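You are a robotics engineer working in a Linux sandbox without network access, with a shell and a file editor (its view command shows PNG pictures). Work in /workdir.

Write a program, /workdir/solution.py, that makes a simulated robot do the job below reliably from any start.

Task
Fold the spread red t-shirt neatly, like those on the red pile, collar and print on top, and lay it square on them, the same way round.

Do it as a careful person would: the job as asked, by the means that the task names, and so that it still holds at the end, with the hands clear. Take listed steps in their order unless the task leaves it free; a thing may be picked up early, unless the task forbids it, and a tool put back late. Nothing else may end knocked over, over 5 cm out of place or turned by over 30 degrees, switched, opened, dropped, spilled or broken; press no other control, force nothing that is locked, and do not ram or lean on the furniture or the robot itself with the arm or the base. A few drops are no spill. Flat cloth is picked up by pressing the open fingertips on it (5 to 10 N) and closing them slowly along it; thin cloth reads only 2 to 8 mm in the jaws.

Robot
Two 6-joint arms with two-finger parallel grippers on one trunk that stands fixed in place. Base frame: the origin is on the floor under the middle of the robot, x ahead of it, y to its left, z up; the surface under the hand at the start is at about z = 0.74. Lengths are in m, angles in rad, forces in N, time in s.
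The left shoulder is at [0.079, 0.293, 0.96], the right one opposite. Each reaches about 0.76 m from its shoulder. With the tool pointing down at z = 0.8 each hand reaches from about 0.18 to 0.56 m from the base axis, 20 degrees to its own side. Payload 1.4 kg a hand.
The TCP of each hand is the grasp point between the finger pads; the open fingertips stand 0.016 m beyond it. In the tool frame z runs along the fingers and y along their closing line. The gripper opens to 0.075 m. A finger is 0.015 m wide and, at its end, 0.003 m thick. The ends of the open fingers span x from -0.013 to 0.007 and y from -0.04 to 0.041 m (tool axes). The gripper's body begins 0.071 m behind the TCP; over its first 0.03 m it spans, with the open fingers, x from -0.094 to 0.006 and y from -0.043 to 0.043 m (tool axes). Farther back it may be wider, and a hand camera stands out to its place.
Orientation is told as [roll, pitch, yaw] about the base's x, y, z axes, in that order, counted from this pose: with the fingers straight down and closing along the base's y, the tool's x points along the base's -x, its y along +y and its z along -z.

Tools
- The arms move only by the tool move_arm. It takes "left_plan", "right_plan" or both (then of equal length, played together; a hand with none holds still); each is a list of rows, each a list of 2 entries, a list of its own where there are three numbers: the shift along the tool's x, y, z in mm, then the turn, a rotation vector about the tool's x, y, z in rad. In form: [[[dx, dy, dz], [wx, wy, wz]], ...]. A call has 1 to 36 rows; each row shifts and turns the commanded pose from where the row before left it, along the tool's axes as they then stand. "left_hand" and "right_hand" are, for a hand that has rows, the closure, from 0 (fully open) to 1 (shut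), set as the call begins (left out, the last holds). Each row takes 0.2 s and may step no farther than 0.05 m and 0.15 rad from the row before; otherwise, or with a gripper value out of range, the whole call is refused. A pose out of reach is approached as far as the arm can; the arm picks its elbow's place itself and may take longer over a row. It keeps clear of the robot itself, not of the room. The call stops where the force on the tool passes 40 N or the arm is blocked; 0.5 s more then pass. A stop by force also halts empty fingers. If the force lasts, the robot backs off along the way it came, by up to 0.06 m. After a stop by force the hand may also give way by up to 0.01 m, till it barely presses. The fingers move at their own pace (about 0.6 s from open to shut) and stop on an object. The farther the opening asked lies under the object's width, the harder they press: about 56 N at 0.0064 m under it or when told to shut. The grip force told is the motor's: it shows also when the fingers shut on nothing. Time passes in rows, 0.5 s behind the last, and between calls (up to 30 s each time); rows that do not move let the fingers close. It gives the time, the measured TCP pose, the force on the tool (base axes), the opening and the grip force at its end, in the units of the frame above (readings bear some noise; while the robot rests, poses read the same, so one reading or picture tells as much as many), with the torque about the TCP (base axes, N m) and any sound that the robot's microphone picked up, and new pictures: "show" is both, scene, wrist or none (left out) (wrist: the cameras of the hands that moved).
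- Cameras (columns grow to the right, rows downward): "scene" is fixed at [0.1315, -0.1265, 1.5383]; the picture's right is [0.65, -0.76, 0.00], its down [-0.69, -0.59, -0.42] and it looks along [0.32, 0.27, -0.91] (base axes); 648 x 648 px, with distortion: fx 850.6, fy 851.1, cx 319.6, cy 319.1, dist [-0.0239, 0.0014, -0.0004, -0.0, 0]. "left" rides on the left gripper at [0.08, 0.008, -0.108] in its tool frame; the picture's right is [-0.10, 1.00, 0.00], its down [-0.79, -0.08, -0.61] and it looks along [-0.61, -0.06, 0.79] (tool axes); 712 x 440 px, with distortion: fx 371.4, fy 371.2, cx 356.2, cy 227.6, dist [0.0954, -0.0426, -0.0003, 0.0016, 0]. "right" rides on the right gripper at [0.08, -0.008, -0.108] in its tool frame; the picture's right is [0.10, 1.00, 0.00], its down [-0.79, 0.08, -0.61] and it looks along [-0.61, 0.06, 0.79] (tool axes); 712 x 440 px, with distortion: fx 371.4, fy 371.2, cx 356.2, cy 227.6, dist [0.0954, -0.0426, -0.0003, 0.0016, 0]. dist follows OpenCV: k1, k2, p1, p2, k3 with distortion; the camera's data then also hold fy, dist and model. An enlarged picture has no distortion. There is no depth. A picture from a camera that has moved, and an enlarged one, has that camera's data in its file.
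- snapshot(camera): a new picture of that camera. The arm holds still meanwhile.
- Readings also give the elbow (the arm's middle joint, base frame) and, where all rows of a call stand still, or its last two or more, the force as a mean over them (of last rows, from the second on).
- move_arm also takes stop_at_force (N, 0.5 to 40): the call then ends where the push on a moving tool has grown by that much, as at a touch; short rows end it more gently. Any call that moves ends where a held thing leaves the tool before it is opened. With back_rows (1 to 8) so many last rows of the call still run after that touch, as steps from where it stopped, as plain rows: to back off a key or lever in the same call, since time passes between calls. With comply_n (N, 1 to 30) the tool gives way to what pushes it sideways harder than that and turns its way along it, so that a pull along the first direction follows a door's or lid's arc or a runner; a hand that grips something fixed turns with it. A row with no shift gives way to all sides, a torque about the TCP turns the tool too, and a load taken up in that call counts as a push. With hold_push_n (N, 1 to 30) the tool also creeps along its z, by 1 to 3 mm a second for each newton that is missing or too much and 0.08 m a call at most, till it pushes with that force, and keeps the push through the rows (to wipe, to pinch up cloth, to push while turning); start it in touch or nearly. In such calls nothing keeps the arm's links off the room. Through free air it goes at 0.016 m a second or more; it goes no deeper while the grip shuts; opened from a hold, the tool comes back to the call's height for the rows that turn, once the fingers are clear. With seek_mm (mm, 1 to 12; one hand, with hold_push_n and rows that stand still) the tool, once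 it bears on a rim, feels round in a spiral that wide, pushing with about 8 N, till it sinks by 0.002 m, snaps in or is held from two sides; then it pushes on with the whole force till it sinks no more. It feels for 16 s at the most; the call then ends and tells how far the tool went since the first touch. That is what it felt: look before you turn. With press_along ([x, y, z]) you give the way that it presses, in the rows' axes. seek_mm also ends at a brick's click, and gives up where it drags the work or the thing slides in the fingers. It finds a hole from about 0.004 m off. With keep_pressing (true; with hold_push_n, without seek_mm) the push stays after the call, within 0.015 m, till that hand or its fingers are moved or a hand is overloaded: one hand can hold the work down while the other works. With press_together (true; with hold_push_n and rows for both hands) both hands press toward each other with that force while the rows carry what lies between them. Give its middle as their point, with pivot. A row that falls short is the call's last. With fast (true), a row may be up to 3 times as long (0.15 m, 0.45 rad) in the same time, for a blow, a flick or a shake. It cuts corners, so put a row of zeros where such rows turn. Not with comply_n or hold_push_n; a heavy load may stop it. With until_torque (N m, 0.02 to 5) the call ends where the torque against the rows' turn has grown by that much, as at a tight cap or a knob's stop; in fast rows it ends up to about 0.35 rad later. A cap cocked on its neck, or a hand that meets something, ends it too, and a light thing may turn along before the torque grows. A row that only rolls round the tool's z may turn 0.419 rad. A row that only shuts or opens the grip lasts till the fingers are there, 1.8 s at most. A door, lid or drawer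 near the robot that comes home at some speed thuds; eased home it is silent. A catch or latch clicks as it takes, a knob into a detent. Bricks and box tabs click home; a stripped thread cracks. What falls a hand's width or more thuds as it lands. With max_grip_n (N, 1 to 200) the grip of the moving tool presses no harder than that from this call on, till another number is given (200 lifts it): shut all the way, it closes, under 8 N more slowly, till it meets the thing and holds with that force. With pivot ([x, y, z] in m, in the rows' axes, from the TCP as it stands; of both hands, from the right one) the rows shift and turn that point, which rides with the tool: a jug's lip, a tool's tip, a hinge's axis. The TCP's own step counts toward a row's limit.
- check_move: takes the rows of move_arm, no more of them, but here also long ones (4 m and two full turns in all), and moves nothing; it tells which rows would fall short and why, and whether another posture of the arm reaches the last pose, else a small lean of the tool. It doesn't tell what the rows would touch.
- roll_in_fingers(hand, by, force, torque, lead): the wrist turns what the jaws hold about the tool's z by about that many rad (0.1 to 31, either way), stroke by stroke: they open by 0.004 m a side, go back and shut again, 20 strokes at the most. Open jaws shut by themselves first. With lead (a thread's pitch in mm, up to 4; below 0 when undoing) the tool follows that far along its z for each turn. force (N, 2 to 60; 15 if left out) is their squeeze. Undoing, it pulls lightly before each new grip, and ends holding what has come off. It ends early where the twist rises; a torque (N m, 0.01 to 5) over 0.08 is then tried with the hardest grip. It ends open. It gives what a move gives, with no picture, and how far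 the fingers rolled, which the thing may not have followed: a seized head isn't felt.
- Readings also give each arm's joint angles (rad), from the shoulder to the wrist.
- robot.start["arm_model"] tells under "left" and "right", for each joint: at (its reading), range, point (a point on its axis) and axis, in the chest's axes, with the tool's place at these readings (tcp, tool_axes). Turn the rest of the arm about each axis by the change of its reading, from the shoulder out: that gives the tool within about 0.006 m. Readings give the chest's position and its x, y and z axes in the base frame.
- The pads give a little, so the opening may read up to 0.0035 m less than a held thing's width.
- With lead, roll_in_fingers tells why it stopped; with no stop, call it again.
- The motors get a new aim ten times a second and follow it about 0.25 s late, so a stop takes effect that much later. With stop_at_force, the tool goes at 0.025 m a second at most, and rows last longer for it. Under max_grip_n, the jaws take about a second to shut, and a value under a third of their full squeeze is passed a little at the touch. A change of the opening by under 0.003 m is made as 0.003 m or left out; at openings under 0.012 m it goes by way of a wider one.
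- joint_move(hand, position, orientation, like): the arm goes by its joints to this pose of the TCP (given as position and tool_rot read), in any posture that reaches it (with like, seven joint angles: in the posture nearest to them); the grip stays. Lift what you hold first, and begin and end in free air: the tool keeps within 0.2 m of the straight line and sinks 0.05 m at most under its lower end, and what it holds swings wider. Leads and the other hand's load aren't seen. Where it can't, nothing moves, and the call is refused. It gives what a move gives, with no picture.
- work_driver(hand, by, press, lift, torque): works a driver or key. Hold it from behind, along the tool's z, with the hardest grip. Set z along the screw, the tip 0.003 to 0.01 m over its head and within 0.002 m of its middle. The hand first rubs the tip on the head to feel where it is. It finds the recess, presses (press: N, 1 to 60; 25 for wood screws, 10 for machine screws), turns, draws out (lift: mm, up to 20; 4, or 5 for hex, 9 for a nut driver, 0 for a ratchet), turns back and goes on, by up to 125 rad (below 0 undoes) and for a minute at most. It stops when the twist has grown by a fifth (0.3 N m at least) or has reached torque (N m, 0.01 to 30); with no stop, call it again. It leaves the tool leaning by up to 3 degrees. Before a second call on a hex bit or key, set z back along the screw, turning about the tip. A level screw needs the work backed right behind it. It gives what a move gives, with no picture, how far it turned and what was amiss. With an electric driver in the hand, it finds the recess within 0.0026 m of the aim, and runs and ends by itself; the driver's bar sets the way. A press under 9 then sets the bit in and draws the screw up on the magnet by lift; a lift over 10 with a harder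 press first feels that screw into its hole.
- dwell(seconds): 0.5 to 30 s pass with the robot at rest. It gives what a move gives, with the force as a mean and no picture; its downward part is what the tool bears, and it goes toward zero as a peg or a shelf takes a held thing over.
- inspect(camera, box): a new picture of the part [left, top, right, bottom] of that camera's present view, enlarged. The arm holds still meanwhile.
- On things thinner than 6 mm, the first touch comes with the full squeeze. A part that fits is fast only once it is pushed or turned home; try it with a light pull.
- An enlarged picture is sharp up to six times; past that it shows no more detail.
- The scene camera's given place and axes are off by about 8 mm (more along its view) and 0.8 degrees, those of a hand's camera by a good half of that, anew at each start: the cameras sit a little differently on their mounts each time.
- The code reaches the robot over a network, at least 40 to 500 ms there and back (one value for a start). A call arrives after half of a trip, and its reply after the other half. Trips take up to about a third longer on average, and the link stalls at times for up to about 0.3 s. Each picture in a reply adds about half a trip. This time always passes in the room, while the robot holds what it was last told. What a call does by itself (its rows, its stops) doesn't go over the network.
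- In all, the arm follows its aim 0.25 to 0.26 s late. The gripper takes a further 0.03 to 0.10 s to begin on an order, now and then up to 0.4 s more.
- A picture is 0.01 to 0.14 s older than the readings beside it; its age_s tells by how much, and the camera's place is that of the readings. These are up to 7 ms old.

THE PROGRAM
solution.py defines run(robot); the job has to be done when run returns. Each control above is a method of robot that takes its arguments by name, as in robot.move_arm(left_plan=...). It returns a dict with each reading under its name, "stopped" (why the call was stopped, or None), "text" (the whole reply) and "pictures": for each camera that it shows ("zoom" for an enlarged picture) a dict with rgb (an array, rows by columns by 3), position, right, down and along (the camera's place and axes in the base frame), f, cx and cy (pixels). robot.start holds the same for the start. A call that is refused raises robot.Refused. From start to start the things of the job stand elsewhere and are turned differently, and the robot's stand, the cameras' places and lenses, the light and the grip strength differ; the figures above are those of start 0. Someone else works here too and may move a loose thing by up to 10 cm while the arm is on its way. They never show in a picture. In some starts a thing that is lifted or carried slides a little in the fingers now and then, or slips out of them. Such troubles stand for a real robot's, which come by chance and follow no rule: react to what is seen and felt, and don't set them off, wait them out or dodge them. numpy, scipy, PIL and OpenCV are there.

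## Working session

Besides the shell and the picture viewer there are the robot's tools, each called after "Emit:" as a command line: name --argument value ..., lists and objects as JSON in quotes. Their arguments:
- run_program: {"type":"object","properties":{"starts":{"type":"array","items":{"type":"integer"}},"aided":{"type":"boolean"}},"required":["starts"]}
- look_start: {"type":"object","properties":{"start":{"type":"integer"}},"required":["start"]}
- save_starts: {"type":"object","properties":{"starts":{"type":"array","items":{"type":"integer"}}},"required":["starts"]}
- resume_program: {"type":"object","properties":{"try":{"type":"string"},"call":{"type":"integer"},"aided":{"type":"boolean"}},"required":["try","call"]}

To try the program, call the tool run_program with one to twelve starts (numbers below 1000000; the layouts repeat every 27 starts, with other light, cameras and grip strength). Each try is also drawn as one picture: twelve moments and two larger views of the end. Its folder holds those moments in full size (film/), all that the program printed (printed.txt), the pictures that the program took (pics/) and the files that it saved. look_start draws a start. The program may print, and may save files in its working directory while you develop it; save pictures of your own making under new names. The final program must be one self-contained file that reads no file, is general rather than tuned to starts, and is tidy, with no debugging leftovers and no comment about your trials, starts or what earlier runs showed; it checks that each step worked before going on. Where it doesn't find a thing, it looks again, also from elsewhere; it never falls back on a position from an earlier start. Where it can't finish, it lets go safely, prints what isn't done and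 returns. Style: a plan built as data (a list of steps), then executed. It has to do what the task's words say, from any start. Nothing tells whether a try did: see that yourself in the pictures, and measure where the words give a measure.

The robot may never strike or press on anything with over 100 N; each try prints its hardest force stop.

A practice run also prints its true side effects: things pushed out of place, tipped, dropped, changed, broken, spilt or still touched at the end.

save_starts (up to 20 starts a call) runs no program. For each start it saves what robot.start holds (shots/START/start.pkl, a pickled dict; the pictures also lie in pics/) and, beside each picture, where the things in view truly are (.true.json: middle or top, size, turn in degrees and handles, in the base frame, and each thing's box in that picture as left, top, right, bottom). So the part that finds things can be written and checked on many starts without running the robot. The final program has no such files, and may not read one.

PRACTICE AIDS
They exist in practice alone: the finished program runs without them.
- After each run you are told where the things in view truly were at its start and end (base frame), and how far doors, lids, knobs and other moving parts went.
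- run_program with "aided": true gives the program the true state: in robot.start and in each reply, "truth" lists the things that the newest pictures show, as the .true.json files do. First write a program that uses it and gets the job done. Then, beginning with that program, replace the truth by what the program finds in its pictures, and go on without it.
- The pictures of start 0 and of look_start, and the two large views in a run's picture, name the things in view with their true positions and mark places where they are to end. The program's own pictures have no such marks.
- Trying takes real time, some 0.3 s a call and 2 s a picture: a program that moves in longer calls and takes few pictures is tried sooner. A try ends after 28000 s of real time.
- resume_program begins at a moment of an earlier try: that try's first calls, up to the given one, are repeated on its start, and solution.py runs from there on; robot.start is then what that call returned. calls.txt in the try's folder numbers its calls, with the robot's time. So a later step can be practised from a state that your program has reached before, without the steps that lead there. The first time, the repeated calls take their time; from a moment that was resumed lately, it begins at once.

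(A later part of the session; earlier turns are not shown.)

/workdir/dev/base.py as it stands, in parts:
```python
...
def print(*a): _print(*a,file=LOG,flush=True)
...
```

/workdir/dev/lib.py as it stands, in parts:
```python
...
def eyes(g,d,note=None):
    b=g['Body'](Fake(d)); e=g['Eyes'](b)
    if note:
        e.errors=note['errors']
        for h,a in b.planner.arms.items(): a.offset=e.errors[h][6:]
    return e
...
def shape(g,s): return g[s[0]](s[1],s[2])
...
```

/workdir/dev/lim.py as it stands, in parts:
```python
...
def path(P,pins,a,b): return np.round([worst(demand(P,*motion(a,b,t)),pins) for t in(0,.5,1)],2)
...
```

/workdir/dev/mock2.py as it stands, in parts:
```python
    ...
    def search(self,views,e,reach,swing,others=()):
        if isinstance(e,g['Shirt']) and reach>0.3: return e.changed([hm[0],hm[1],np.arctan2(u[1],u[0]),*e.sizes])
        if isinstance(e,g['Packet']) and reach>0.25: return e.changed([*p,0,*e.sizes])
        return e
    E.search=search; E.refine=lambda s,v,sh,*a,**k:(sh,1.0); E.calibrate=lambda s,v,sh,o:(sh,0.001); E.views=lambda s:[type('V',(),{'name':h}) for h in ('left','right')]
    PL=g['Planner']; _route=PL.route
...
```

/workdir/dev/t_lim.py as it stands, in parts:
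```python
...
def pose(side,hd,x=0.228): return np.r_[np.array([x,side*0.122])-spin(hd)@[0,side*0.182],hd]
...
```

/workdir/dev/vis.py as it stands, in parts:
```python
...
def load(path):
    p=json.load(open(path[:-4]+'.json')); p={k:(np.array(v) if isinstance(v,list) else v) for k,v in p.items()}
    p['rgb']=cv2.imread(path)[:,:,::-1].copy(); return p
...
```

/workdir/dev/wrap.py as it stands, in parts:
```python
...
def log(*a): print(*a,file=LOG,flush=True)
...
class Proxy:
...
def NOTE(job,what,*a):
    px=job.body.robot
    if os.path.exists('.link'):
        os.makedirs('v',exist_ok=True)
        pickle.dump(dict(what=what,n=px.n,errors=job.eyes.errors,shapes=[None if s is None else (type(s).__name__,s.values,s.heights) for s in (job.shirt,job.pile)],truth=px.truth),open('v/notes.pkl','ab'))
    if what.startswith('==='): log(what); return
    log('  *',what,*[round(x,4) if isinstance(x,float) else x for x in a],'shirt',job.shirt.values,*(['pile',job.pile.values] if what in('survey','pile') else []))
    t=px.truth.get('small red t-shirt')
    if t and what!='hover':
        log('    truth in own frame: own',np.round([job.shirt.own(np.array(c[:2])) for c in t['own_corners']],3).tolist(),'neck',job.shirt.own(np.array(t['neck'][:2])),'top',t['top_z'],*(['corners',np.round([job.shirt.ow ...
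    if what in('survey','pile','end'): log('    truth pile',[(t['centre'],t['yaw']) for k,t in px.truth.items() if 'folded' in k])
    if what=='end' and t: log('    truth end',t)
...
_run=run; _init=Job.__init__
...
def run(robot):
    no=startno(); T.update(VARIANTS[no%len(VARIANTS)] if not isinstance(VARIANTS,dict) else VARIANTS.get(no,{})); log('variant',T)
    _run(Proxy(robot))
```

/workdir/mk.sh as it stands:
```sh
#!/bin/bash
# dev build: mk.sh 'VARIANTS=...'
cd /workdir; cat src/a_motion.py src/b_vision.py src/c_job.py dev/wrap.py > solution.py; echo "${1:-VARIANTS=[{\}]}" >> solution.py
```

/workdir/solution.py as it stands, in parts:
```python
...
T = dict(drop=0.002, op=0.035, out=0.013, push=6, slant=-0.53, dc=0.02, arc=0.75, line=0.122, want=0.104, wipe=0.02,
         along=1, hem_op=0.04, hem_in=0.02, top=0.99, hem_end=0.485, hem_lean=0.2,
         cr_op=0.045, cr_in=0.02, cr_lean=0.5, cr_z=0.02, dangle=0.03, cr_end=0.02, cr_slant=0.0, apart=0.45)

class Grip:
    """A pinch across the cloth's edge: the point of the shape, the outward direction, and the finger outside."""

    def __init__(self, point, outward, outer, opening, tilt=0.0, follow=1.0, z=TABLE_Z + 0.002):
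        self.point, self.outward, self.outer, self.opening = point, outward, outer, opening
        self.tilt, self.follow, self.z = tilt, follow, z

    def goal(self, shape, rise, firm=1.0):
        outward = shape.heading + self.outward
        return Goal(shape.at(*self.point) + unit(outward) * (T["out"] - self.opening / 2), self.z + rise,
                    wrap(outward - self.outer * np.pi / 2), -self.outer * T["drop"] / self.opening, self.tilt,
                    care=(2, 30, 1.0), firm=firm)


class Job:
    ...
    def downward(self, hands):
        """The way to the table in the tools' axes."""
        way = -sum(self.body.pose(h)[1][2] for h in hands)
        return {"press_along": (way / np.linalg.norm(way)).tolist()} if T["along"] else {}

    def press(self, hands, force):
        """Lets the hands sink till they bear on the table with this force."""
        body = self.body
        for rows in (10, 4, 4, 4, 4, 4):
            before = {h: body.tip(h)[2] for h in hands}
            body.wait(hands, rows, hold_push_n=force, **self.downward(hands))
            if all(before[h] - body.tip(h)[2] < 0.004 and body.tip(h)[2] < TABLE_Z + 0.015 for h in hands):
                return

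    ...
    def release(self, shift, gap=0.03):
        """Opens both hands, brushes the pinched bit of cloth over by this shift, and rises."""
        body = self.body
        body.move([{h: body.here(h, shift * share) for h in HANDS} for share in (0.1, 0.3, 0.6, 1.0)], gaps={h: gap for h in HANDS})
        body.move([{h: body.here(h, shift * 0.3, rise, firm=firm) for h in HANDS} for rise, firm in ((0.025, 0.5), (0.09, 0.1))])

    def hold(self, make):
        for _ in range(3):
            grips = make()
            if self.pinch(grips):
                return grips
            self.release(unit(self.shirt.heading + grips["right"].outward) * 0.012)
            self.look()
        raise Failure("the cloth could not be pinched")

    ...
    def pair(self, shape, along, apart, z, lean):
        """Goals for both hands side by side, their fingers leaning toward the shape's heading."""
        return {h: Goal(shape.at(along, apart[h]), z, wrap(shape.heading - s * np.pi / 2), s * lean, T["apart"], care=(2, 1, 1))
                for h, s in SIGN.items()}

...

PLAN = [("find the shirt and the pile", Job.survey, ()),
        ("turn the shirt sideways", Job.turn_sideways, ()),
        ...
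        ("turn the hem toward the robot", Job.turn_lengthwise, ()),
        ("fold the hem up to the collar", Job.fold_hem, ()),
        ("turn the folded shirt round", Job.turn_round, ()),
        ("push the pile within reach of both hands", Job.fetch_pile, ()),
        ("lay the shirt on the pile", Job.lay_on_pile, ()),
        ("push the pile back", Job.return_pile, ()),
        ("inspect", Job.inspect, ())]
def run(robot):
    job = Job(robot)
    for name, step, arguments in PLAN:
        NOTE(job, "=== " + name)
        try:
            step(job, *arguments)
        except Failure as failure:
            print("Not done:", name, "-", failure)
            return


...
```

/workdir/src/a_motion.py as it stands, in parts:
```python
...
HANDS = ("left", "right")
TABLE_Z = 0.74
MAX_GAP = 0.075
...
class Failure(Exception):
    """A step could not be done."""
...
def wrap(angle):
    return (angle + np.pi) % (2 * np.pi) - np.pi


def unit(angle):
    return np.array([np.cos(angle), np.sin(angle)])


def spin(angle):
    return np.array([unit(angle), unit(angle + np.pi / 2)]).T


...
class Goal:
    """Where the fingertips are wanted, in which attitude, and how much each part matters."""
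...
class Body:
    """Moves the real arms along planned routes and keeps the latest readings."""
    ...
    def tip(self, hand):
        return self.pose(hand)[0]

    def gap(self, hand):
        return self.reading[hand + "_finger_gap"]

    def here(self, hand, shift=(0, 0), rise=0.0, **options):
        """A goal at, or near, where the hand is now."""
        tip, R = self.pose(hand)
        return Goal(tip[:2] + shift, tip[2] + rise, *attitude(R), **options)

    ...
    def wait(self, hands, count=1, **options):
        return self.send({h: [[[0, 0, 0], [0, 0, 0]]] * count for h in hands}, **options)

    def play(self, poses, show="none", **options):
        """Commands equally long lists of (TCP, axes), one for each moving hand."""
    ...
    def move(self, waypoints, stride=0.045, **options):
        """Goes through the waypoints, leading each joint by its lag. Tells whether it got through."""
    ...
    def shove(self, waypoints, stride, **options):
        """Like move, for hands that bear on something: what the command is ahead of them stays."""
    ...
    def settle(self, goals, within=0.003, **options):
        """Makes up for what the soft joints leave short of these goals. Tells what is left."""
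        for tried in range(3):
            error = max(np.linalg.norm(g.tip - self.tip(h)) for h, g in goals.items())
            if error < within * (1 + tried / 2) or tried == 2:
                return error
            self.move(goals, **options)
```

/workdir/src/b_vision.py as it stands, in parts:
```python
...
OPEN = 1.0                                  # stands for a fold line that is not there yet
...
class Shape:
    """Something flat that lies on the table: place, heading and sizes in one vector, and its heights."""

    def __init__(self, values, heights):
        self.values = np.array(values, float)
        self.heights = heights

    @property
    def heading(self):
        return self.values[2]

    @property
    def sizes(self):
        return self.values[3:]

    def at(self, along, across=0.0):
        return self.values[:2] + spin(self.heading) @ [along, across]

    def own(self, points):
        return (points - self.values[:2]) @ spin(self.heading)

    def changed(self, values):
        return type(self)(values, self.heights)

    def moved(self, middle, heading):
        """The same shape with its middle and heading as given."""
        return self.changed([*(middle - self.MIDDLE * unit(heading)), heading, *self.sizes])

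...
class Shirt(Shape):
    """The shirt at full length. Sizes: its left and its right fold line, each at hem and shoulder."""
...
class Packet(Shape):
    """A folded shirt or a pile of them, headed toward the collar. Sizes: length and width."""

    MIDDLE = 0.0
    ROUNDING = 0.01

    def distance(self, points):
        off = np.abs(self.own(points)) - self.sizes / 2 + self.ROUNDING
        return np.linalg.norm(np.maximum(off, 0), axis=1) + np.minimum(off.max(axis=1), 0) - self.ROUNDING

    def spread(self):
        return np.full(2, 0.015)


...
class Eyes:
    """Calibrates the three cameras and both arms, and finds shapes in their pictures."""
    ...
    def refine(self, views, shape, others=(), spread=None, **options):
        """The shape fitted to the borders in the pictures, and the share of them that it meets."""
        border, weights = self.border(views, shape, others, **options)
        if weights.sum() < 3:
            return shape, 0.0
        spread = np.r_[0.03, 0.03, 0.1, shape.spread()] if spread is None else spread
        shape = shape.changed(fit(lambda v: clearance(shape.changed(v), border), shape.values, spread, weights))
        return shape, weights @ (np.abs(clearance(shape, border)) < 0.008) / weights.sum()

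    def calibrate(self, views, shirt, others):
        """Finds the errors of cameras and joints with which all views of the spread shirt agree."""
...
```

```bash
cd /workdir && cp src/c_job.py dev/old_job2.py && python3 - <<'EOF'
import re
p='src/b_vision.py'; s=open(p).read()
s=s.replace('''    """A folded shirt or a pile of them, headed toward the collar. Sizes: length and width."""

    MIDDLE = 0.0
    ROUNDING = 0.01

    def distance(self, points):
        off = np.abs(self.own(points)) - self.sizes / 2 + self.ROUNDING
        return np.linalg.norm(np.maximum(off, 0), axis=1) + np.minimum(off.max(axis=1), 0) - self.ROUNDING

    def spread(self):
        return np.full(2, 0.015)
''','''    """A folded shirt or a pile of them, headed toward the collar. Sizes: length, width and flare."""

    MIDDLE = 0.0
    ROUNDING = 0.01

    def edge(self, along):
        """Half the width there."""
        return (self.sizes[1] + self.sizes[2] * along) / 2

    def distance(self, points):
        along, across = self.own(points).T
        off = np.c_[np.abs(along) - self.sizes[0] / 2, np.abs(across) - self.edge(along)] + self.ROUNDING
        return np.linalg.norm(np.maximum(off, 0), axis=1) + np.minimum(off.max(axis=1), 0) - self.ROUNDING

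    def spread(self):
        return np.array([0.015, 0.015, 0.05])
''')
s=s.replace("if weights.sum() < 3:","if len(weights) < 20:")
s=s.replace('''    @property
    def middle(self):
        return self.at(self.MIDDLE)
''','''    def toward(self, other, share):
        """The same shape, this share of the way to the other's place and heading."""
        return self.moved(self.middle + share * (other.middle - self.middle),
                          self.heading + share * (other.heading - self.heading))

    @property
    def middle(self):
        return self.at(self.MIDDLE)
''')
open(p,'w').write(s)
EOF
cat > src/c_job.py <<'EOF'


# ---------------------------------------------------------------- where to press on cloth to slide it

SIGN = {"left": 1, "right": -1}
SHOULDERS = {"left": np.array([0.079, 0.293]), "right": np.array([0.079, -0.293])}
PATCH = 0.015


def cuts(cells, velocity):
    """Straight cuts through sliding cloth, as rows of normal, offset and the push that has to cross
    the cut if no hand lies beyond it. Cloth buckles where that push is great."""
    drag = velocity / (np.linalg.norm(velocity, axis=1, keepdims=True) + 1e-9)
    rows = []
    for angle in np.arange(24) * np.pi / 12:
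        (depth, side), (push, shear) = (cells @ spin(angle)).T, (drag @ spin(angle)).T
        for offset in np.arange(depth.min() + 0.02, depth.max() - 0.02, 0.02):
            line, beyond = side[np.abs(depth - offset) < 0.75 * PATCH], depth > offset
            ends = np.array([[line.min() - PATCH / 2], [line.max() + PATCH / 2]])
            moments = (side[beyond] - ends) @ push[beyond] - (depth[beyond] - offset) @ shear[beyond]
            rows.append([*unit(angle), offset, 1.5 * PATCH * (moments / (line - ends).sum(axis=1)).max()])
    return np.array(rows)


def passing(points, start, ends):
    """How near the lines from the start to the ends come to the points, and on which side these lie."""
    line, off = ends - start, points - start
    share = np.clip((off * line).sum(-1) / (line * line).sum(-1), 0, 1)
    return np.linalg.norm(off - share[..., None] * line, axis=-1), line[..., 0] * off[..., 1] - line[..., 1] * off[..., 0]


def pressing_spots(shape, target):
    """The spot of the cloth for each hand, within reach all the way, from which the rest is best pulled along."""
    cells = np.stack(np.meshgrid(*[np.arange(-22, 23) * PATCH] * 2), -1).reshape(-1, 2)
    depth = shape.moved(np.zeros(2), 0.0).distance(cells)
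    cells, spots = cells[depth < 0], cells[depth < -0.014]
    turning = (target.heading - shape.heading) * cells[:, ::-1] * [-1, 1]
    table = np.vstack([cuts(cells, turning + (target.middle - shape.middle) @ spin(shape.toward(target, share).heading))
                       for share in (0.1, 0.9)])
    table = table[table[:, 3] > 0.2 * table[:, 3].max()]
    unheld = np.float32(spots @ table[:, :2].T < table[:, 2] + 0.01)
    places = np.array([s.middle + spots @ spin(s.heading).T for s in (shape, shape.toward(target, 0.5), target)])
    left, right = (np.flatnonzero(((np.linalg.norm(places - SHOULDERS[h], axis=-1) < T["reach"]) & (places[..., 0] > 0.225)).all(axis=0))
                   for h in HANDS)
    if not (len(left) and len(right)):
        return None
    at_left, at_right = places[:, left, None], places[:, None, right]
    (near_left, side_left), (near_right, side_right) = (passing(at_right, SHOULDERS["left"], at_left),
                                                        passing(at_left, SHOULDERS["right"], at_right))
    apart = np.linalg.norm(at_left - at_right, axis=-1)[0]
    clash = ((np.minimum(near_left, near_right) < T["pass"]) | ((side_left > 0) & (side_right < 0))).any(axis=0)
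    loads = unheld[right] * np.float32(table[:, 3])
    cost = np.array([(loads * unheld[i]).max(axis=1) for i in left]) - 0.03 * apart
    cost[clash | (apart < 0.2)] = np.inf
    i, j = np.unravel_index(cost.argmin(), cost.shape)
    if np.isfinite(cost[i, j]):
        return {"left": spots[left[i]] + [shape.MIDDLE, 0], "right": spots[right[j]] + [shape.MIDDLE, 0]}
    return None


# ---------------------------------------------------------------- the job

PARK = {"left": Goal([0.33, 0.44], 0.95, yaw=-1.1, firm=0.05),
        "right": Goal([0.33, -0.44], 0.95, yaw=1.1, firm=0.05)}
# Poses from which the left hand, and mirrored the right, view the spread shirt: along, across, z, yaw, tilt.
SURVEY = [(0.20, 0.21, 0.90, -1.9, 0.3), (0.08, 0.17, 0.90, -0.9, 0.0), (0.07, 0.15, 0.85, 0.0, -0.1),
          (0.20, 0.14, 0.90, 1.0, 0.0), (0.30, 0.16, 0.84, -0.4, 0.1)]
PILE_TOP = TABLE_Z + 0.041
NEARLY_SHUT = 0.006
T = {"pass": 0.08}
T.update(drop=0.002, op=0.036, out=0.013, push=6, slant=-0.53, hslant=0.0, dc=0.02, arc=0.75, line=0.122, want=0.104, want2=0.102, wipe=0.02,
         reach=0.545, hem_op=0.04, hem_in=0.02, top=0.99, hem_end=0.485, hem_lean=0.2, ptilt=-0.35,
         cr_op=0.045, cr_in=0.02, cr_lean=0.3, cr_z=0.02, dangle=0.03, cr_end=0.02, cr_slant=0.0, apart=0.45)


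class Grip:
    """A pinch across the cloth's edge: the point of the shape, the outward direction, and the finger outside."""

    def __init__(self, point, outward, outer, opening, tilt=0.0, follow=1.0):
        self.point, self.outward, self.outer, self.opening = point, outward, outer, opening
        self.tilt, self.follow = tilt, follow

    def goal(self, shape, rise, firm=1.0):
        outward = shape.heading + self.outward
        return Goal(shape.at(*self.point) + unit(outward) * (T["out"] - self.opening / 2), shape.heights[0] + rise,
                    wrap(outward - self.outer * np.pi / 2), -self.outer * T["drop"] / self.opening, self.tilt,
                    care=(2, 30, 1.0), firm=firm)


class Job:
    def __init__(self, robot):
        self.body = Body(robot)
        self.eyes = Eyes(self.body)
        self.shirt = None
        self.pile = None
        self.home = None

    # ------------------------------------------------------------ looking

    def glance(self, goals, show="wrist", **options):
        self.body.move(goals, show=show, **options)
        return self.eyes.views()

    def overlook(self, shape):
        """Views of the shape from each hand that gets over it, one after the other."""
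        views = []
        for hand in HANDS:
            way = shape.middle - SHOULDERS[hand]
            if np.linalg.norm(way) < 0.58:
                bearing = np.arctan2(way[1], way[0])
                goal = Goal(shape.middle - 0.08 * unit(bearing), 0.97, bearing, tilt=-0.3, firm=0.1)
                views += [v for v in self.glance({**PARK, hand: goal}, gaps={hand: NEARLY_SHUT}) if v.name == hand]
        return views

    def find(self, shape, others, closely=False):
        """Takes the arms aside and finds the shape anew; from nearby too, if that is asked or needed."""
        views = self.glance(PARK, show="both")
        for nearby in (closely, True):
            if nearby:
                views += self.overlook(shape)
            found, share = self.eyes.refine(views, self.eyes.search(views, shape, 0.2, 0.64, others), others)
            if share > 0.6 or nearby:
                return found, share

    def look(self):
        self.shirt, share = self.find(self.shirt, [self.pile])
        NOTE(self, "look", share)
        return share

    def track(self, views, swing=0.03, **options):
        return self.eyes.refine(views, self.shirt, [self.pile], np.r_[0.02, 0.02, swing, 0 * self.shirt.sizes], **options)

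    def note_pile(self, pile):
        self.pile = pile
        self.body.planner.obstacles = [(np.r_[pile.middle, TABLE_Z], np.r_[0.122, 0.108, pile.heights[1] + 0.01 - TABLE_Z])]

    def find_pile(self):
        pile, share = self.find(self.pile, [self.shirt] if self.shirt else [], closely=True)
        self.note_pile(pile)
        NOTE(self, "pile", share)

    def survey(self):
        pile_views = self.glance({"left": PARK["left"], "right": Goal([0.3, -0.46], 0.96, tilt=-0.45, firm=0.1)}, show="both")
        views = list(pile_views)
        self.shirt = self.eyes.search(views, Shirt([0.22, 0, 0] + [OPEN] * 4, (TABLE_Z + 0.002,)), 0.35, 0.8)
        self.pile = self.eyes.search(views, Packet([0.35, -0.46, 0, 0.226, 0.2, 0.09], (0.748, 0.775)), 0.3, 0.0, [self.shirt])
        for along, across, z, yaw, tilt in SURVEY:
            x, y = self.shirt.at(along)
            views += self.glance({h: Goal([max(x, 0.29), np.clip(y, -0.08, 0.08) + s * across], z, s * yaw, 0, tilt, firm=0.1)
                                  for h, s in SIGN.items()})
        self.shirt, worst = self.eyes.calibrate(views, self.shirt, [self.pile])
        pile, share = self.eyes.refine(pile_views, self.pile, [self.shirt], np.r_[0.03, 0.03, 0.1, 0, 0, 0])
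        self.note_pile(pile)
        NOTE(self, "survey", worst, share, np.degrees(self.eyes.errors["left"][6:]), np.degrees(self.eyes.errors["right"][6:]))

    # ------------------------------------------------------------ handling cloth

    def downward(self, hands):
        """The way to the table in the tools' axes."""
        way = -sum(self.body.pose(h)[1][2] for h in hands)
        return (way / np.linalg.norm(way)).tolist()

    def press(self, hands, force):
        """Lets the hands sink till they bear on the table with this force."""
        body = self.body
        for rows in (10, 4, 4, 4, 4, 4):
            before = {h: body.tip(h)[2] for h in hands}
            body.wait(hands, rows, hold_push_n=force, press_along=self.downward(hands))
            if all(before[h] - body.tip(h)[2] < 0.004 and body.tip(h)[2] < TABLE_Z + 0.015 for h in hands):
                return

    def drag(self, stages, **options):
        """Takes hands that bear on the table through the stages, and makes up for what they trail."""
        body = self.body
        body.shove(stages, 0.02, hold_push_n=2, **options)
        for hand, goal in stages[-1].items():
            goal.tip[2] = body.tip(hand)[2]
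        if max(np.linalg.norm(g.tip - body.tip(h)) for h, g in stages[-1].items()) > 0.008:
            body.shove(stages[-1:], 0.02, hold_push_n=2, **options)

    def slide(self, target, spots):
        """Presses a hand on each spot of the shirt and slides it to the target."""
        body, shirt = self.body, self.shirt
        angle = target.heading - shirt.heading

        def goals(spots, share, heights, firm=1.0):
            return {h: Goal(shirt.toward(target, share).at(*spots[h]), heights[h], -0.8 * s + (share - 0.5) * angle,
                            care=(1.5, 1.0, 1.0), firm=firm) for h, s in SIGN.items()}

        body.move([goals(spots, 0, dict.fromkeys(HANDS, shirt.heights[-1] + rise), firm)
                   for rise, firm in ((0.09, 0.1), (0.045, 0.5), (0.025, 1.0), (0.015, 1.0))], gaps=dict.fromkeys(HANDS, NEARLY_SHUT))
        self.press(HANDS, 3)
        held, heights = {h: shirt.own(body.tip(h)[:2]) for h in HANDS}, {h: body.tip(h)[2] for h in HANDS}
        NOTE(self, "spots", spots, held)
        count = int(abs(angle) / 0.2) + 1
        self.drag([goals(held, (i + 1) / count, heights) for i in range(count)])
        body.move({h: body.here(h, rise=0.08, firm=0.3) for h in HANDS})
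        self.shirt = target

    def pinch(self, grips):
        body = self.body
        body.move([{h: g.goal(self.shirt, rise, firm) for h, g in grips.items()}
                   for rise, firm in ((0.09, 0.1), (0.05, 0.5), (0.032, 1.0), (0.024, 1.0))],
                  gaps={h: g.opening for h, g in grips.items()}, show="wrist")
        seen = {v.name: self.track([v], 0.01, focus=(body.tip(v.name)[:2], 0.16)) for v in self.eyes.views()}
        NOTE(self, "hover", {h: (round(share, 2), self.shirt.own(s.at(*grips[h].point)) - grips[h].point) for h, (s, share) in seen.items()})
        local = {h: seen[h][0] if seen[h][1] > 0.5 else self.shirt for h in grips}
        goals = {h: g.goal(local[h], 0.014) for h, g in grips.items()}
        body.move(goals)
        body.settle(goals, within=0.005)
        self.press(grips, T["push"])
        poses = {}
        for hand, grip in grips.items():
            p, R = body.aim[hand]
            shift = np.r_[-unit(self.shirt.heading + grip.outward) * grip.follow * (grip.opening - 0.006) / 2, 0]
            poses[hand] = [(p + shift * min(i / 2, 1), R) for i in range(1, 5)]
        body.play(poses, hold_push_n=T["push"], gaps={h: 0 for h in grips}, show="both", press_along=self.downward(grips))
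        self.shirt, share = self.track(self.eyes.views(), 0.05)
        NOTE(self, "pinched", share, {h: self.shirt.own(body.tip(h)[:2]) for h in grips})
        return all(body.gap(h) > 0.0004 for h in grips)

    def release(self, shift, gap=0.03):
        """Opens both hands, brushes the pinched bit of cloth over by this shift, and rises."""
        body = self.body
        body.move([{h: body.here(h, shift * share) for h in HANDS} for share in (0.1, 0.3, 0.6, 1.0)], gaps={h: gap for h in HANDS})
        body.move([{h: body.here(h, shift * 0.3, rise, firm=firm) for h in HANDS} for rise, firm in ((0.025, 0.5), (0.09, 0.1))])

    def hold(self, make):
        for wider in (0, 0.004, 0.008):
            grips = make(wider)
            if self.pinch(grips):
                return grips
            self.release(unit(self.shirt.heading + grips["right"].outward) * 0.012)
            self.look()
        raise Failure("the cloth could not be pinched")

    def pair(self, shape, along, apart, z, lean):
        """Goals for both hands side by side, their fingers leaning toward the shape's heading."""
        return {h: Goal(shape.at(along, apart[h]), z, wrap(shape.heading - s * np.pi / 2), s * lean, T["apart"], care=(2, 1, 1))
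                for h, s in SIGN.items()}

    # ------------------------------------------------------------ the steps

    def place(self, x, y, heading, within, within_turn):
        """Slides the shirt, a quarter turn at the most at a time, till it lies there."""
        for _ in range(5):
            target = self.shirt.changed([x, y, heading, *self.shirt.sizes])
            angle = abs(heading - self.shirt.heading)
            if (np.abs(target.values - self.shirt.values)[:2] < within).all() and angle < within_turn:
                return
            for share in np.array([1, 0.75, 0.5, 0.25]) / max(np.ceil(angle / 1.9), 1):
                spots = pressing_spots(self.shirt, self.shirt.toward(target, share))
                if spots:
                    break
            else:
                raise Failure("the shirt is out of reach")
            self.slide(self.shirt.toward(target, share), spots)
            self.look()
        raise Failure("the shirt does not slide into place")

    def fold_side(self, side):
        body = self.body
        cuff = np.array([0.375, 0.278]) + T["dc"] * np.array([-0.86, -0.51])
        cuff_hand, hem_hand = HANDS[::side]
        points, slants = {cuff_hand: cuff, hem_hand: np.array([0.022, 0.182])}, {cuff_hand: T["slant"], hem_hand: T["hslant"]}
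        self.hold(lambda wider: {h: Grip(points[h] * [1, side], side * (np.pi / 2 - slants[h]), side, T["op"] + wider) for h in HANDS})
        shirt = self.shirt
        held = {h: shirt.own(body.tip(h)[:2]) * [1, side] for h in HANDS}

        def goal(hand, t, line):
            along, across = held[hand]
            radius = across - line
            return Goal(shirt.at(along, side * (across - radius * (1 - np.cos(t)))),
                        TABLE_Z + 0.008 + 0.012 * t / np.pi + T["arc"] * radius * np.sin(t),
                        shirt.heading - side * slants[hand] * np.cos(t), care=(1, 1, 0.5))

        body.move([{h: goal(h, t, T["line"]) for h in HANDS} for t in np.r_[np.linspace(0, np.pi, 11)[1:], np.pi]], show="both")
        self.shirt.sizes[1 - side:3 - side] = 0.11
        self.shirt.heights = (TABLE_Z + 0.002, TABLE_Z + 0.007)
        want = {hem_hand: T["want"], cuff_hand: T["want2"]}
        for _ in range(2):
            spread = np.r_[0.02, 0.02, 0.05, np.zeros(4)]
            spread[4 - side:6 - side] = 0.015
            self.shirt, share = self.eyes.refine(self.eyes.views(), self.shirt, [self.pile], spread)
            excess = {h: np.clip(self.shirt.edge(side, held[h][0]) - want[h], -0.004, 0.02) for h in HANDS}
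            NOTE(self, "line", share, excess)
            if max(excess.values()) < 0.004:
                break
            inward = unit(self.shirt.heading - side * np.pi / 2)
            goals = {h: body.here(h, 2 * excess[h] * inward) for h in HANDS}
            for g in goals.values():
                g.tip[2] = TABLE_Z + 0.02
            body.move(goals, stride=0.01, show="both")
        self.release(unit(self.shirt.heading - side * np.pi / 2) * T["wipe"])
        self.look()

    def fold_hem(self):
        body = self.body
        self.hold(lambda wider: {h: Grip((0, s * (self.shirt.edge(s, 0) - T["hem_in"])), np.pi, -s, T["hem_op"] + wider, T["apart"], 0)
                                 for h, s in SIGN.items()})
        held = {h: self.shirt.own(body.tip(h)[:2]) for h in HANDS}
        start, apart = np.mean([a for a, _ in held.values()]), {h: held[h][1] for h in HANDS}
        goals = lambda along, z, lean=0.0: self.pair(self.shirt, along, apart, z, lean)
        way = [goals(start, 0.78), goals(start, 0.86), goals(start + 0.01, T["top"])]
        self.shirt = self.shirt.moved(self.shirt.at(Shirt.MIDDLE - (0.115 + (T["top"] - 0.97) * 1.3)), self.shirt.heading)
        body.move(way + [goals(0.27, 0.955)], stride=0.025, show="both")
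        self.shirt, share = self.track(self.eyes.views(), 0.02, within=0.08, focus=(self.shirt.at(0.5), 0.15))
        NOTE(self, "lifted", share)
        end = T["hem_end"] - (T["hem_op"] - T["out"])
        body.move([goals(0.34, 0.89), goals(0.39, 0.83, T["hem_lean"]), goals(end - 0.03, 0.795, T["hem_lean"])], stride=0.025, show="both")
        self.shirt, share = self.track(self.eyes.views(), 0.02, focus=(self.shirt.at(0.5), 0.15))
        NOTE(self, "over", share)
        last = goals(end, 0.77, T["hem_lean"])
        body.move(last, stride=0.012)
        body.settle(last, within=0.005)
        self.release(unit(self.shirt.heading) * T["wipe"])
        self.shirt = Packet([*self.shirt.at(0.365), self.shirt.heading, 0.24, 0.215, 0.05], (TABLE_Z + 0.008, TABLE_Z + 0.022))
        self.look()

    def push_pile(self, y):
        """Pushes the pile sideways with the right hand's open fingertips, low down on its side."""
        body, pile = self.body, self.pile
        side = np.sign(y - pile.middle[1])

        def goal(y, back, z, firm=1.0):
            return {"right": Goal([pile.middle[0], y - side * (pile.edge(0) + 0.004 + back)], z,
                                  -side * np.pi / 2, 0, T["ptilt"], care=(10, 10, 1), firm=firm)}

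        body.move([goal(pile.middle[1], 0.04, z, firm) for z, firm in ((0.9, 0.1), (0.84, 0.5), (0.775, 1), (0.76, 1))], gaps={"right": MAX_GAP})
        self.press(["right"], 3)
        body.planner.obstacles = []
        self.drag([goal(y, 0, body.tip("right")[2])], press_along=self.downward(["right"]))
        body.move([goal(y, 0.025, 0.755), goal(y, 0.05, 0.9, 0.1)])
        self.note_pile(pile.moved(np.array([pile.middle[0], y]), 0.0))

    def fetch_pile(self):
        self.find_pile()
        self.home = self.pile.middle
        self.push_pile(-0.13)
        self.find_pile()

    def lay_on_pile(self):
        body = self.body
        self.look()
        self.hold(lambda wider: {h: Grip((-self.shirt.sizes[0] / 2, -s * (self.shirt.edge(-self.shirt.sizes[0] / 2) - T["cr_in"])), np.pi + s * T["cr_slant"], s,
                                         T["cr_op"] + wider, T["apart"], 0) for h, s in SIGN.items()})
        packet, pile = self.shirt.moved(self.shirt.middle, self.shirt.heading - np.pi), self.pile.moved(self.pile.at(0.005), self.pile.heading)
        held = {h: packet.own(body.tip(h)[:2]) for h in HANDS}
        start, apart = np.mean([a for a, _ in held.values()]), {h: held[h][1] for h in HANDS}
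        hang = packet.sizes[0] - T["cr_end"]
        high, far, lean = PILE_TOP + hang - T["dangle"], packet.sizes[0] / 2, T["cr_lean"]
        body.move([self.pair(packet, start, apart, 0.79, 0), self.pair(packet, start, apart, 0.88, lean / 2),
                   self.pair(packet, start + 0.02, apart, high + 0.045, lean)], stride=0.025, show="both")
        NOTE(self, "hanging")
        body.move([self.pair(pile, far + 0.03, apart, high + 0.045, lean), self.pair(pile, far + 0.03, apart, high, lean)], stride=0.025, show="both")
        NOTE(self, "beyond")
        end = T["cr_end"] - packet.sizes[0] / 2
        last = self.pair(pile, end, apart, PILE_TOP + T["cr_z"], min(lean, 0.15))
        body.move([self.pair(pile, far - 0.05, apart, high - 0.02, lean), self.pair(pile, 0.0, apart, PILE_TOP + 0.12, lean),
                   self.pair(pile, end + 0.04, apart, PILE_TOP + 0.05, lean), last], stride=0.018, show="both")
        body.settle(last, within=0.004)
        self.shirt = Packet([*pile.values[:3], *packet.sizes], (PILE_TOP + 0.008, PILE_TOP + 0.022))
        NOTE(self, "draped")
        self.release(unit(pile.heading) * -T["wipe"], 0.035)
        self.glance(PARK, show="both")
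        NOTE(self, "laid")
        self.shirt = None
        self.note_pile(Packet(self.pile.values, (self.pile.heights[0], PILE_TOP + 0.022)))
        self.find_pile()

    def return_pile(self):
        self.push_pile(self.home[1])
        self.find_pile()

    def inspect(self):
        self.glance(PARK)
        NOTE(self, "end")


PLAN = [("find the shirt and the pile", Job.survey, ()),
        ("slide the shirt into place for its right side", Job.place, (0.228, 0.06, 0.0, (0.012, 0.02), 0.07)),
        ("fold the right side in", Job.fold_side, (-1,)),
        ("slide the shirt into place for its left side", Job.place, (0.235, -0.06, 0.0, (0.012, 0.02), 0.07)),
        ("fold the left side in", Job.fold_side, (1,)),
        ("fold the hem up to the collar", Job.fold_hem, ()),
        ("turn the folded shirt round", Job.place, (0.35, 0.14, np.pi, (0.03, 0.025), 0.15)),
        ("push the pile within reach of both hands", Job.fetch_pile, ()),
        ("lay the shirt on the pile", Job.lay_on_pile, ()),
        ("push the pile back", Job.return_pile, ()),
        ("inspect", Job.inspect, ())]


def run(robot):
    job = Job(robot)
    for name, step, arguments in PLAN:
        NOTE(job, "=== " + name)
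        try:
            step(job, *arguments)
        except Failure as failure:
            print("Not done:", name, "-", failure)
            return
EOF
python3 - <<'EOF'
p='/workdir/dev/wrap.py'; s=open(p).read()
s=s.replace("""'shirt',job.shirt.values,*(['pile',job.pile.values] if what in('survey','pile') else []))""","""'shirt',(job.shirt or job.pile).values,*(['pile',job.pile.values] if what in('survey','pile') else []))""")
s=s.replace("""    if t and what!='hover':
        log('    truth in own frame: own',np.round([job.shirt.own(np.array(c[:2])) for c in t['own_corners']],3).tolist(),'neck',job.shirt.own(np.array(t['neck'][:2])),'top',t['top_z'],*(['corners',np.round([job.shirt.own(np.array(c[:2])) for c in t['corners']],3).tolist()] if isinstance(job.shirt,Packet) else []))""",
"""    sh=job.shirt or job.pile
    if t and what not in('hover','spots'):
        log('    truth in own frame: own',np.round([sh.own(np.array(c[:2])) for c in t['own_corners']],3).tolist(),'neck',sh.own(np.array(t['neck'][:2])),'top',t['top_z'],*(['corners',np.round([sh.own(np.array(c[:2])) for c in t['corners']],3).tolist()] if isinstance(sh,Packet) else []))""")
s=s.replace("""    _run(Proxy(robot))""","""    if 'plan' in T: PLAN[:]=T['plan'](PLAN)
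    _run(Proxy(robot))""")
open(p,'w').write(s)
p='/workdir/dev/mock2.py'; s=open(p).read()
s=s.replace("E.views=lambda s:[type('V',(),{'name':h}) for h in ('left','right')]","E.views=lambda s:[type('V',(),{'name':h}) for h in ('left','right')]")
open(p,'w').write(s)
EOF
./mk.sh && OMP_NUM_THREADS=1 python3 dev/mock2.py 0 2>&1 | grep -E "!!|Not|Error|start|cpu|File|MOCK|===|spots" | uniq | cut -c1-220
```

```text
== start 0
=== find the shirt and the pile
=== slide the shirt into place for its right side
  * spots {'left': array([0.015, 0.165]), 'right': array([ 0.375, -0.24 ])} {'left': array([0.011, 0.166]), 'right': array([ 0.372, -0.242])} shirt [ 0.233  0.088 -0.13   1.     1.     1.     1.   ]
=== fold the right side in
      !! strain right [ 0.588 -0.203  0.766] elbow 0.97 att [-0.52  0.06  0.31] want [-0.53  0.06  0.  ]
      !! arms near 0.035
      !! strain right [0.597 0.066 0.76 ] elbow 0.91 att [0.61 0.21 0.75] want [0.53 0.   0.  ]
      !! arms near 0.035
=== slide the shirt into place for its left side
  * spots {'left': array([0.375, 0.24 ]), 'right': array([ 0.015, -0.09 ])} {'left': array([0.372, 0.239]), 'right': array([ 0.017, -0.09 ])} shirt [0.228 0.06  0.    1.    1.    0.11  0.11 ]
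      !! strain left [0.607 0.179 0.756] elbow 0.94 att [-0.81  0.19  0.3 ] want [-0.8  0.   0. ]
=== fold the left side in
      !! strain left [0.595 0.203 0.766] elbow 0.99 att [ 0.51 -0.06  0.35] want [ 0.53 -0.06  0.  ]
      !! arms near 0.035
      !! strain left [0.595 0.203 0.756] elbow 0.94 att [ 0.52 -0.06  0.32] want [ 0.53 -0.06  0.  ]
      !! strain left [ 0.604 -0.067  0.76 ] elbow 0.88 att [-0.62 -0.23  0.77] want [-0.53  0.    0.  ]
      !! arms near 0.035
=== fold the hem up to the collar
=== turn the folded shirt round
  * spots {'left': array([0.09, 0.09]), 'right': array([-0.105, -0.09 ])} {'left': array([0.084, 0.088]), 'right': array([-0.107, -0.09 ])} shirt [ 0.459 -0.06   0.     0.24   0.215  0.05 ]
  * spots {'left': array([ 0.105, -0.09 ]), 'right': array([-0.105,  0.09 ])} {'left': array([ 0.107, -0.087]), 'right': array([-0.106,  0.095])} shirt [0.404 0.04  1.571 0.24  0.215 0.05 ]
=== push the pile within reach of both hands
=== lay the shirt on the pile
=== push the pile back
=== inspect
cpu 4.6 sim 249
```

```bash
cd /workdir && cat > dev/t_spots.py <<'EOF'
import sys,json; sys.path.insert(0,'/workdir/dev')
from lim import *
np.set_printoptions(precision=3,suppress=True,linewidth=200)
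P=cells((1,1,.107,.107)); a,b=(0.228,0.06,0),(0.235,-0.06,0)
for pins in ([(0.375,0.24),(0.015,-0.09)],[(0.015,-0.09),(0.32,-0.09)],[(0.015,-0.09),(0.375,-0.09)],[(0.015,-0.09),(0.42,-0.09)],[(0.06,-0.09),(0.32,-0.09)],[(0.42,0.1),(0.06,-0.09)],[(0.36,0.0),(0.06,-0.09)]):
    print(pins,path(P,pins,a,b))
P=cells((1,1,1,1))
for n in range(27):
    T=json.load(open(f'/workdir/shots/{n}/pics/000_scene.true.json'))['things']
    t=[t for t in T if 'small' in t['name']][0]; c=np.array(t['own_corners']); hm=(c[0]+c[1])/2; u=np.array(t['neck'])-hm; a=np.r_[hm[:2],np.arctan2(u[1],u[0])]
    s=Shirt([*a,1,1,1,1],(0,)); tg=Shirt([0.228,0.06,0,1,1,1,1],(0,)); sp=g['pressing_spots'](s,tg)
    print(n,a,sp and (list(sp.values()),path(P,list(sp.values()),a,tg.values[:3])))
EOF
OMP_NUM_THREADS=1 python3 dev/t_spots.py | sed 's/array//g'
```

```text
[(0.375, 0.24), (0.015, -0.09)] [0.22 0.22 0.22]
[(0.015, -0.09), (0.32, -0.09)] [0.1 0.1 0.1]
[(0.015, -0.09), (0.375, -0.09)] [0.05 0.05 0.05]
[(0.015, -0.09), (0.42, -0.09)] [0.03 0.03 0.03]
[(0.06, -0.09), (0.32, -0.09)] [0.1 0.1 0.1]
[(0.42, 0.1), (0.06, -0.09)] [0.14 0.14 0.14]
[(0.36, 0.0), (0.06, -0.09)] [0.1 0.1 0.1]
0 [ 0.233  0.088 -0.13 ] ([([0.015, 0.165]), ([ 0.375, -0.24 ])], ([0.15, 0.16, 0.16]))
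1 [0.211 0.009 0.19 ] ([([0.375, 0.24 ]), ([ 0.015, -0.165])], ([0.19, 0.18, 0.18]))
2 [ 0.231 -0.004  0.06 ] ([([0.375, 0.24 ]), ([ 0.015, -0.165])], ([0.08, 0.09, 0.09]))
3 [0.208 0.085 0.044] ([([0.375, 0.24 ]), ([ 0.015, -0.165])], ([0.26, 0.26, 0.26]))
4 [ 0.243  0.178 -0.358] ([([0.015, 0.165]), ([ 0.375, -0.24 ])], ([0.11, 0.1 , 0.09]))
5 [ 0.2  -0.05  0.16] ([([0.375, 0.24 ]), ([ 0.015, -0.165])], ([0.09, 0.08, 0.07]))
6 [ 0.223 -0.026  0.112] ([([0.375, 0.24 ]), ([ 0.015, -0.165])], ([0.07, 0.07, 0.08]))
7 [ 0.197 -0.038  0.134] ([([0.375, 0.24 ]), ([ 0.015, -0.165])], ([0.1 , 0.09, 0.08]))
8 [ 0.253  0.186 -0.138] ([([0.015, 0.165]), ([ 0.36, -0.24])], ([0.09, 0.09, 0.1 ]))
9 [ 0.257  0.03  -0.025] ([([0.015, 0.165]), ([ 0.36, -0.24])], ([0.13, 0.13, 0.13]))
10 [0.219 0.009 0.113] ([([0.375, 0.24 ]), ([ 0.015, -0.165])], ([0.09, 0.09, 0.08]))
11 [ 0.194  0.103 -0.142] ([([0.015, 0.165]), ([ 0.375, -0.24 ])], ([0.17, 0.17, 0.17]))
12 [ 0.236 -0.088  0.212] ([([0.375, 0.24 ]), ([ 0.015, -0.165])], ([0.07, 0.08, 0.08]))
13 [0.172 0.042 0.005] ([([0.06 , 0.165]), ([ 0.375, -0.24 ])], ([0.22, 0.22, 0.22]))
14 [ 0.21   0.027 -0.067] ([([0.015, 0.165]), ([ 0.375, -0.24 ])], ([0.26, 0.26, 0.26]))
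15 [ 0.233  0.043 -0.016] ([([0.375, 0.24 ]), ([ 0.015, -0.165])], ([0.1, 0.1, 0.1]))
16 [0.19  0.021 0.054] ([([0.375, 0.24 ]), ([ 0.03 , -0.165])], ([0.18, 0.17, 0.17]))
17 [0.232 0.124 0.048] ([([0.375, 0.24 ]), ([ 0.015, -0.165])], ([0.23, 0.23, 0.23]))
18 [ 0.24  -0.011  0.16 ] ([([0.375, 0.24 ]), ([ 0.015, -0.165])], ([0.08, 0.08, 0.08]))
19 [ 0.206  0.053 -0.151] ([([0.015, 0.165]), ([ 0.375, -0.24 ])], ([0.26, 0.26, 0.27]))
20 [0.232 0.064 0.094] ([([0.375, 0.24 ]), ([ 0.015, -0.165])], ([0.21, 0.22, 0.22]))
21 [ 0.205 -0.021  0.03 ] ([([0.03 , 0.165]), ([ 0.375, -0.24 ])], ([0.24, 0.24, 0.24]))
22 [ 0.207 -0.019 -0.228] ([([0.015, 0.165]), ([ 0.375, -0.24 ])], ([0.24, 0.25, 0.25]))
23 [ 0.226  0.048 -0.05 ] ([([0.375, 0.24 ]), ([ 0.015, -0.165])], ([0.09, 0.09, 0.09]))
24 [ 0.27  -0.141  0.079] ([([0.345, 0.24 ]), ([ 0.015, -0.165])], ([0.09, 0.1 , 0.1 ]))
25 [ 0.228 -0.083  0.027] ([([0.015, 0.165]), ([ 0.375, -0.24 ])], ([0.24, 0.24, 0.24]))
26 [ 0.204  0.101 -0.033] ([([0.375, 0.24 ]), ([ 0.03 , -0.165])], ([0.22, 0.22, 0.23]))
```

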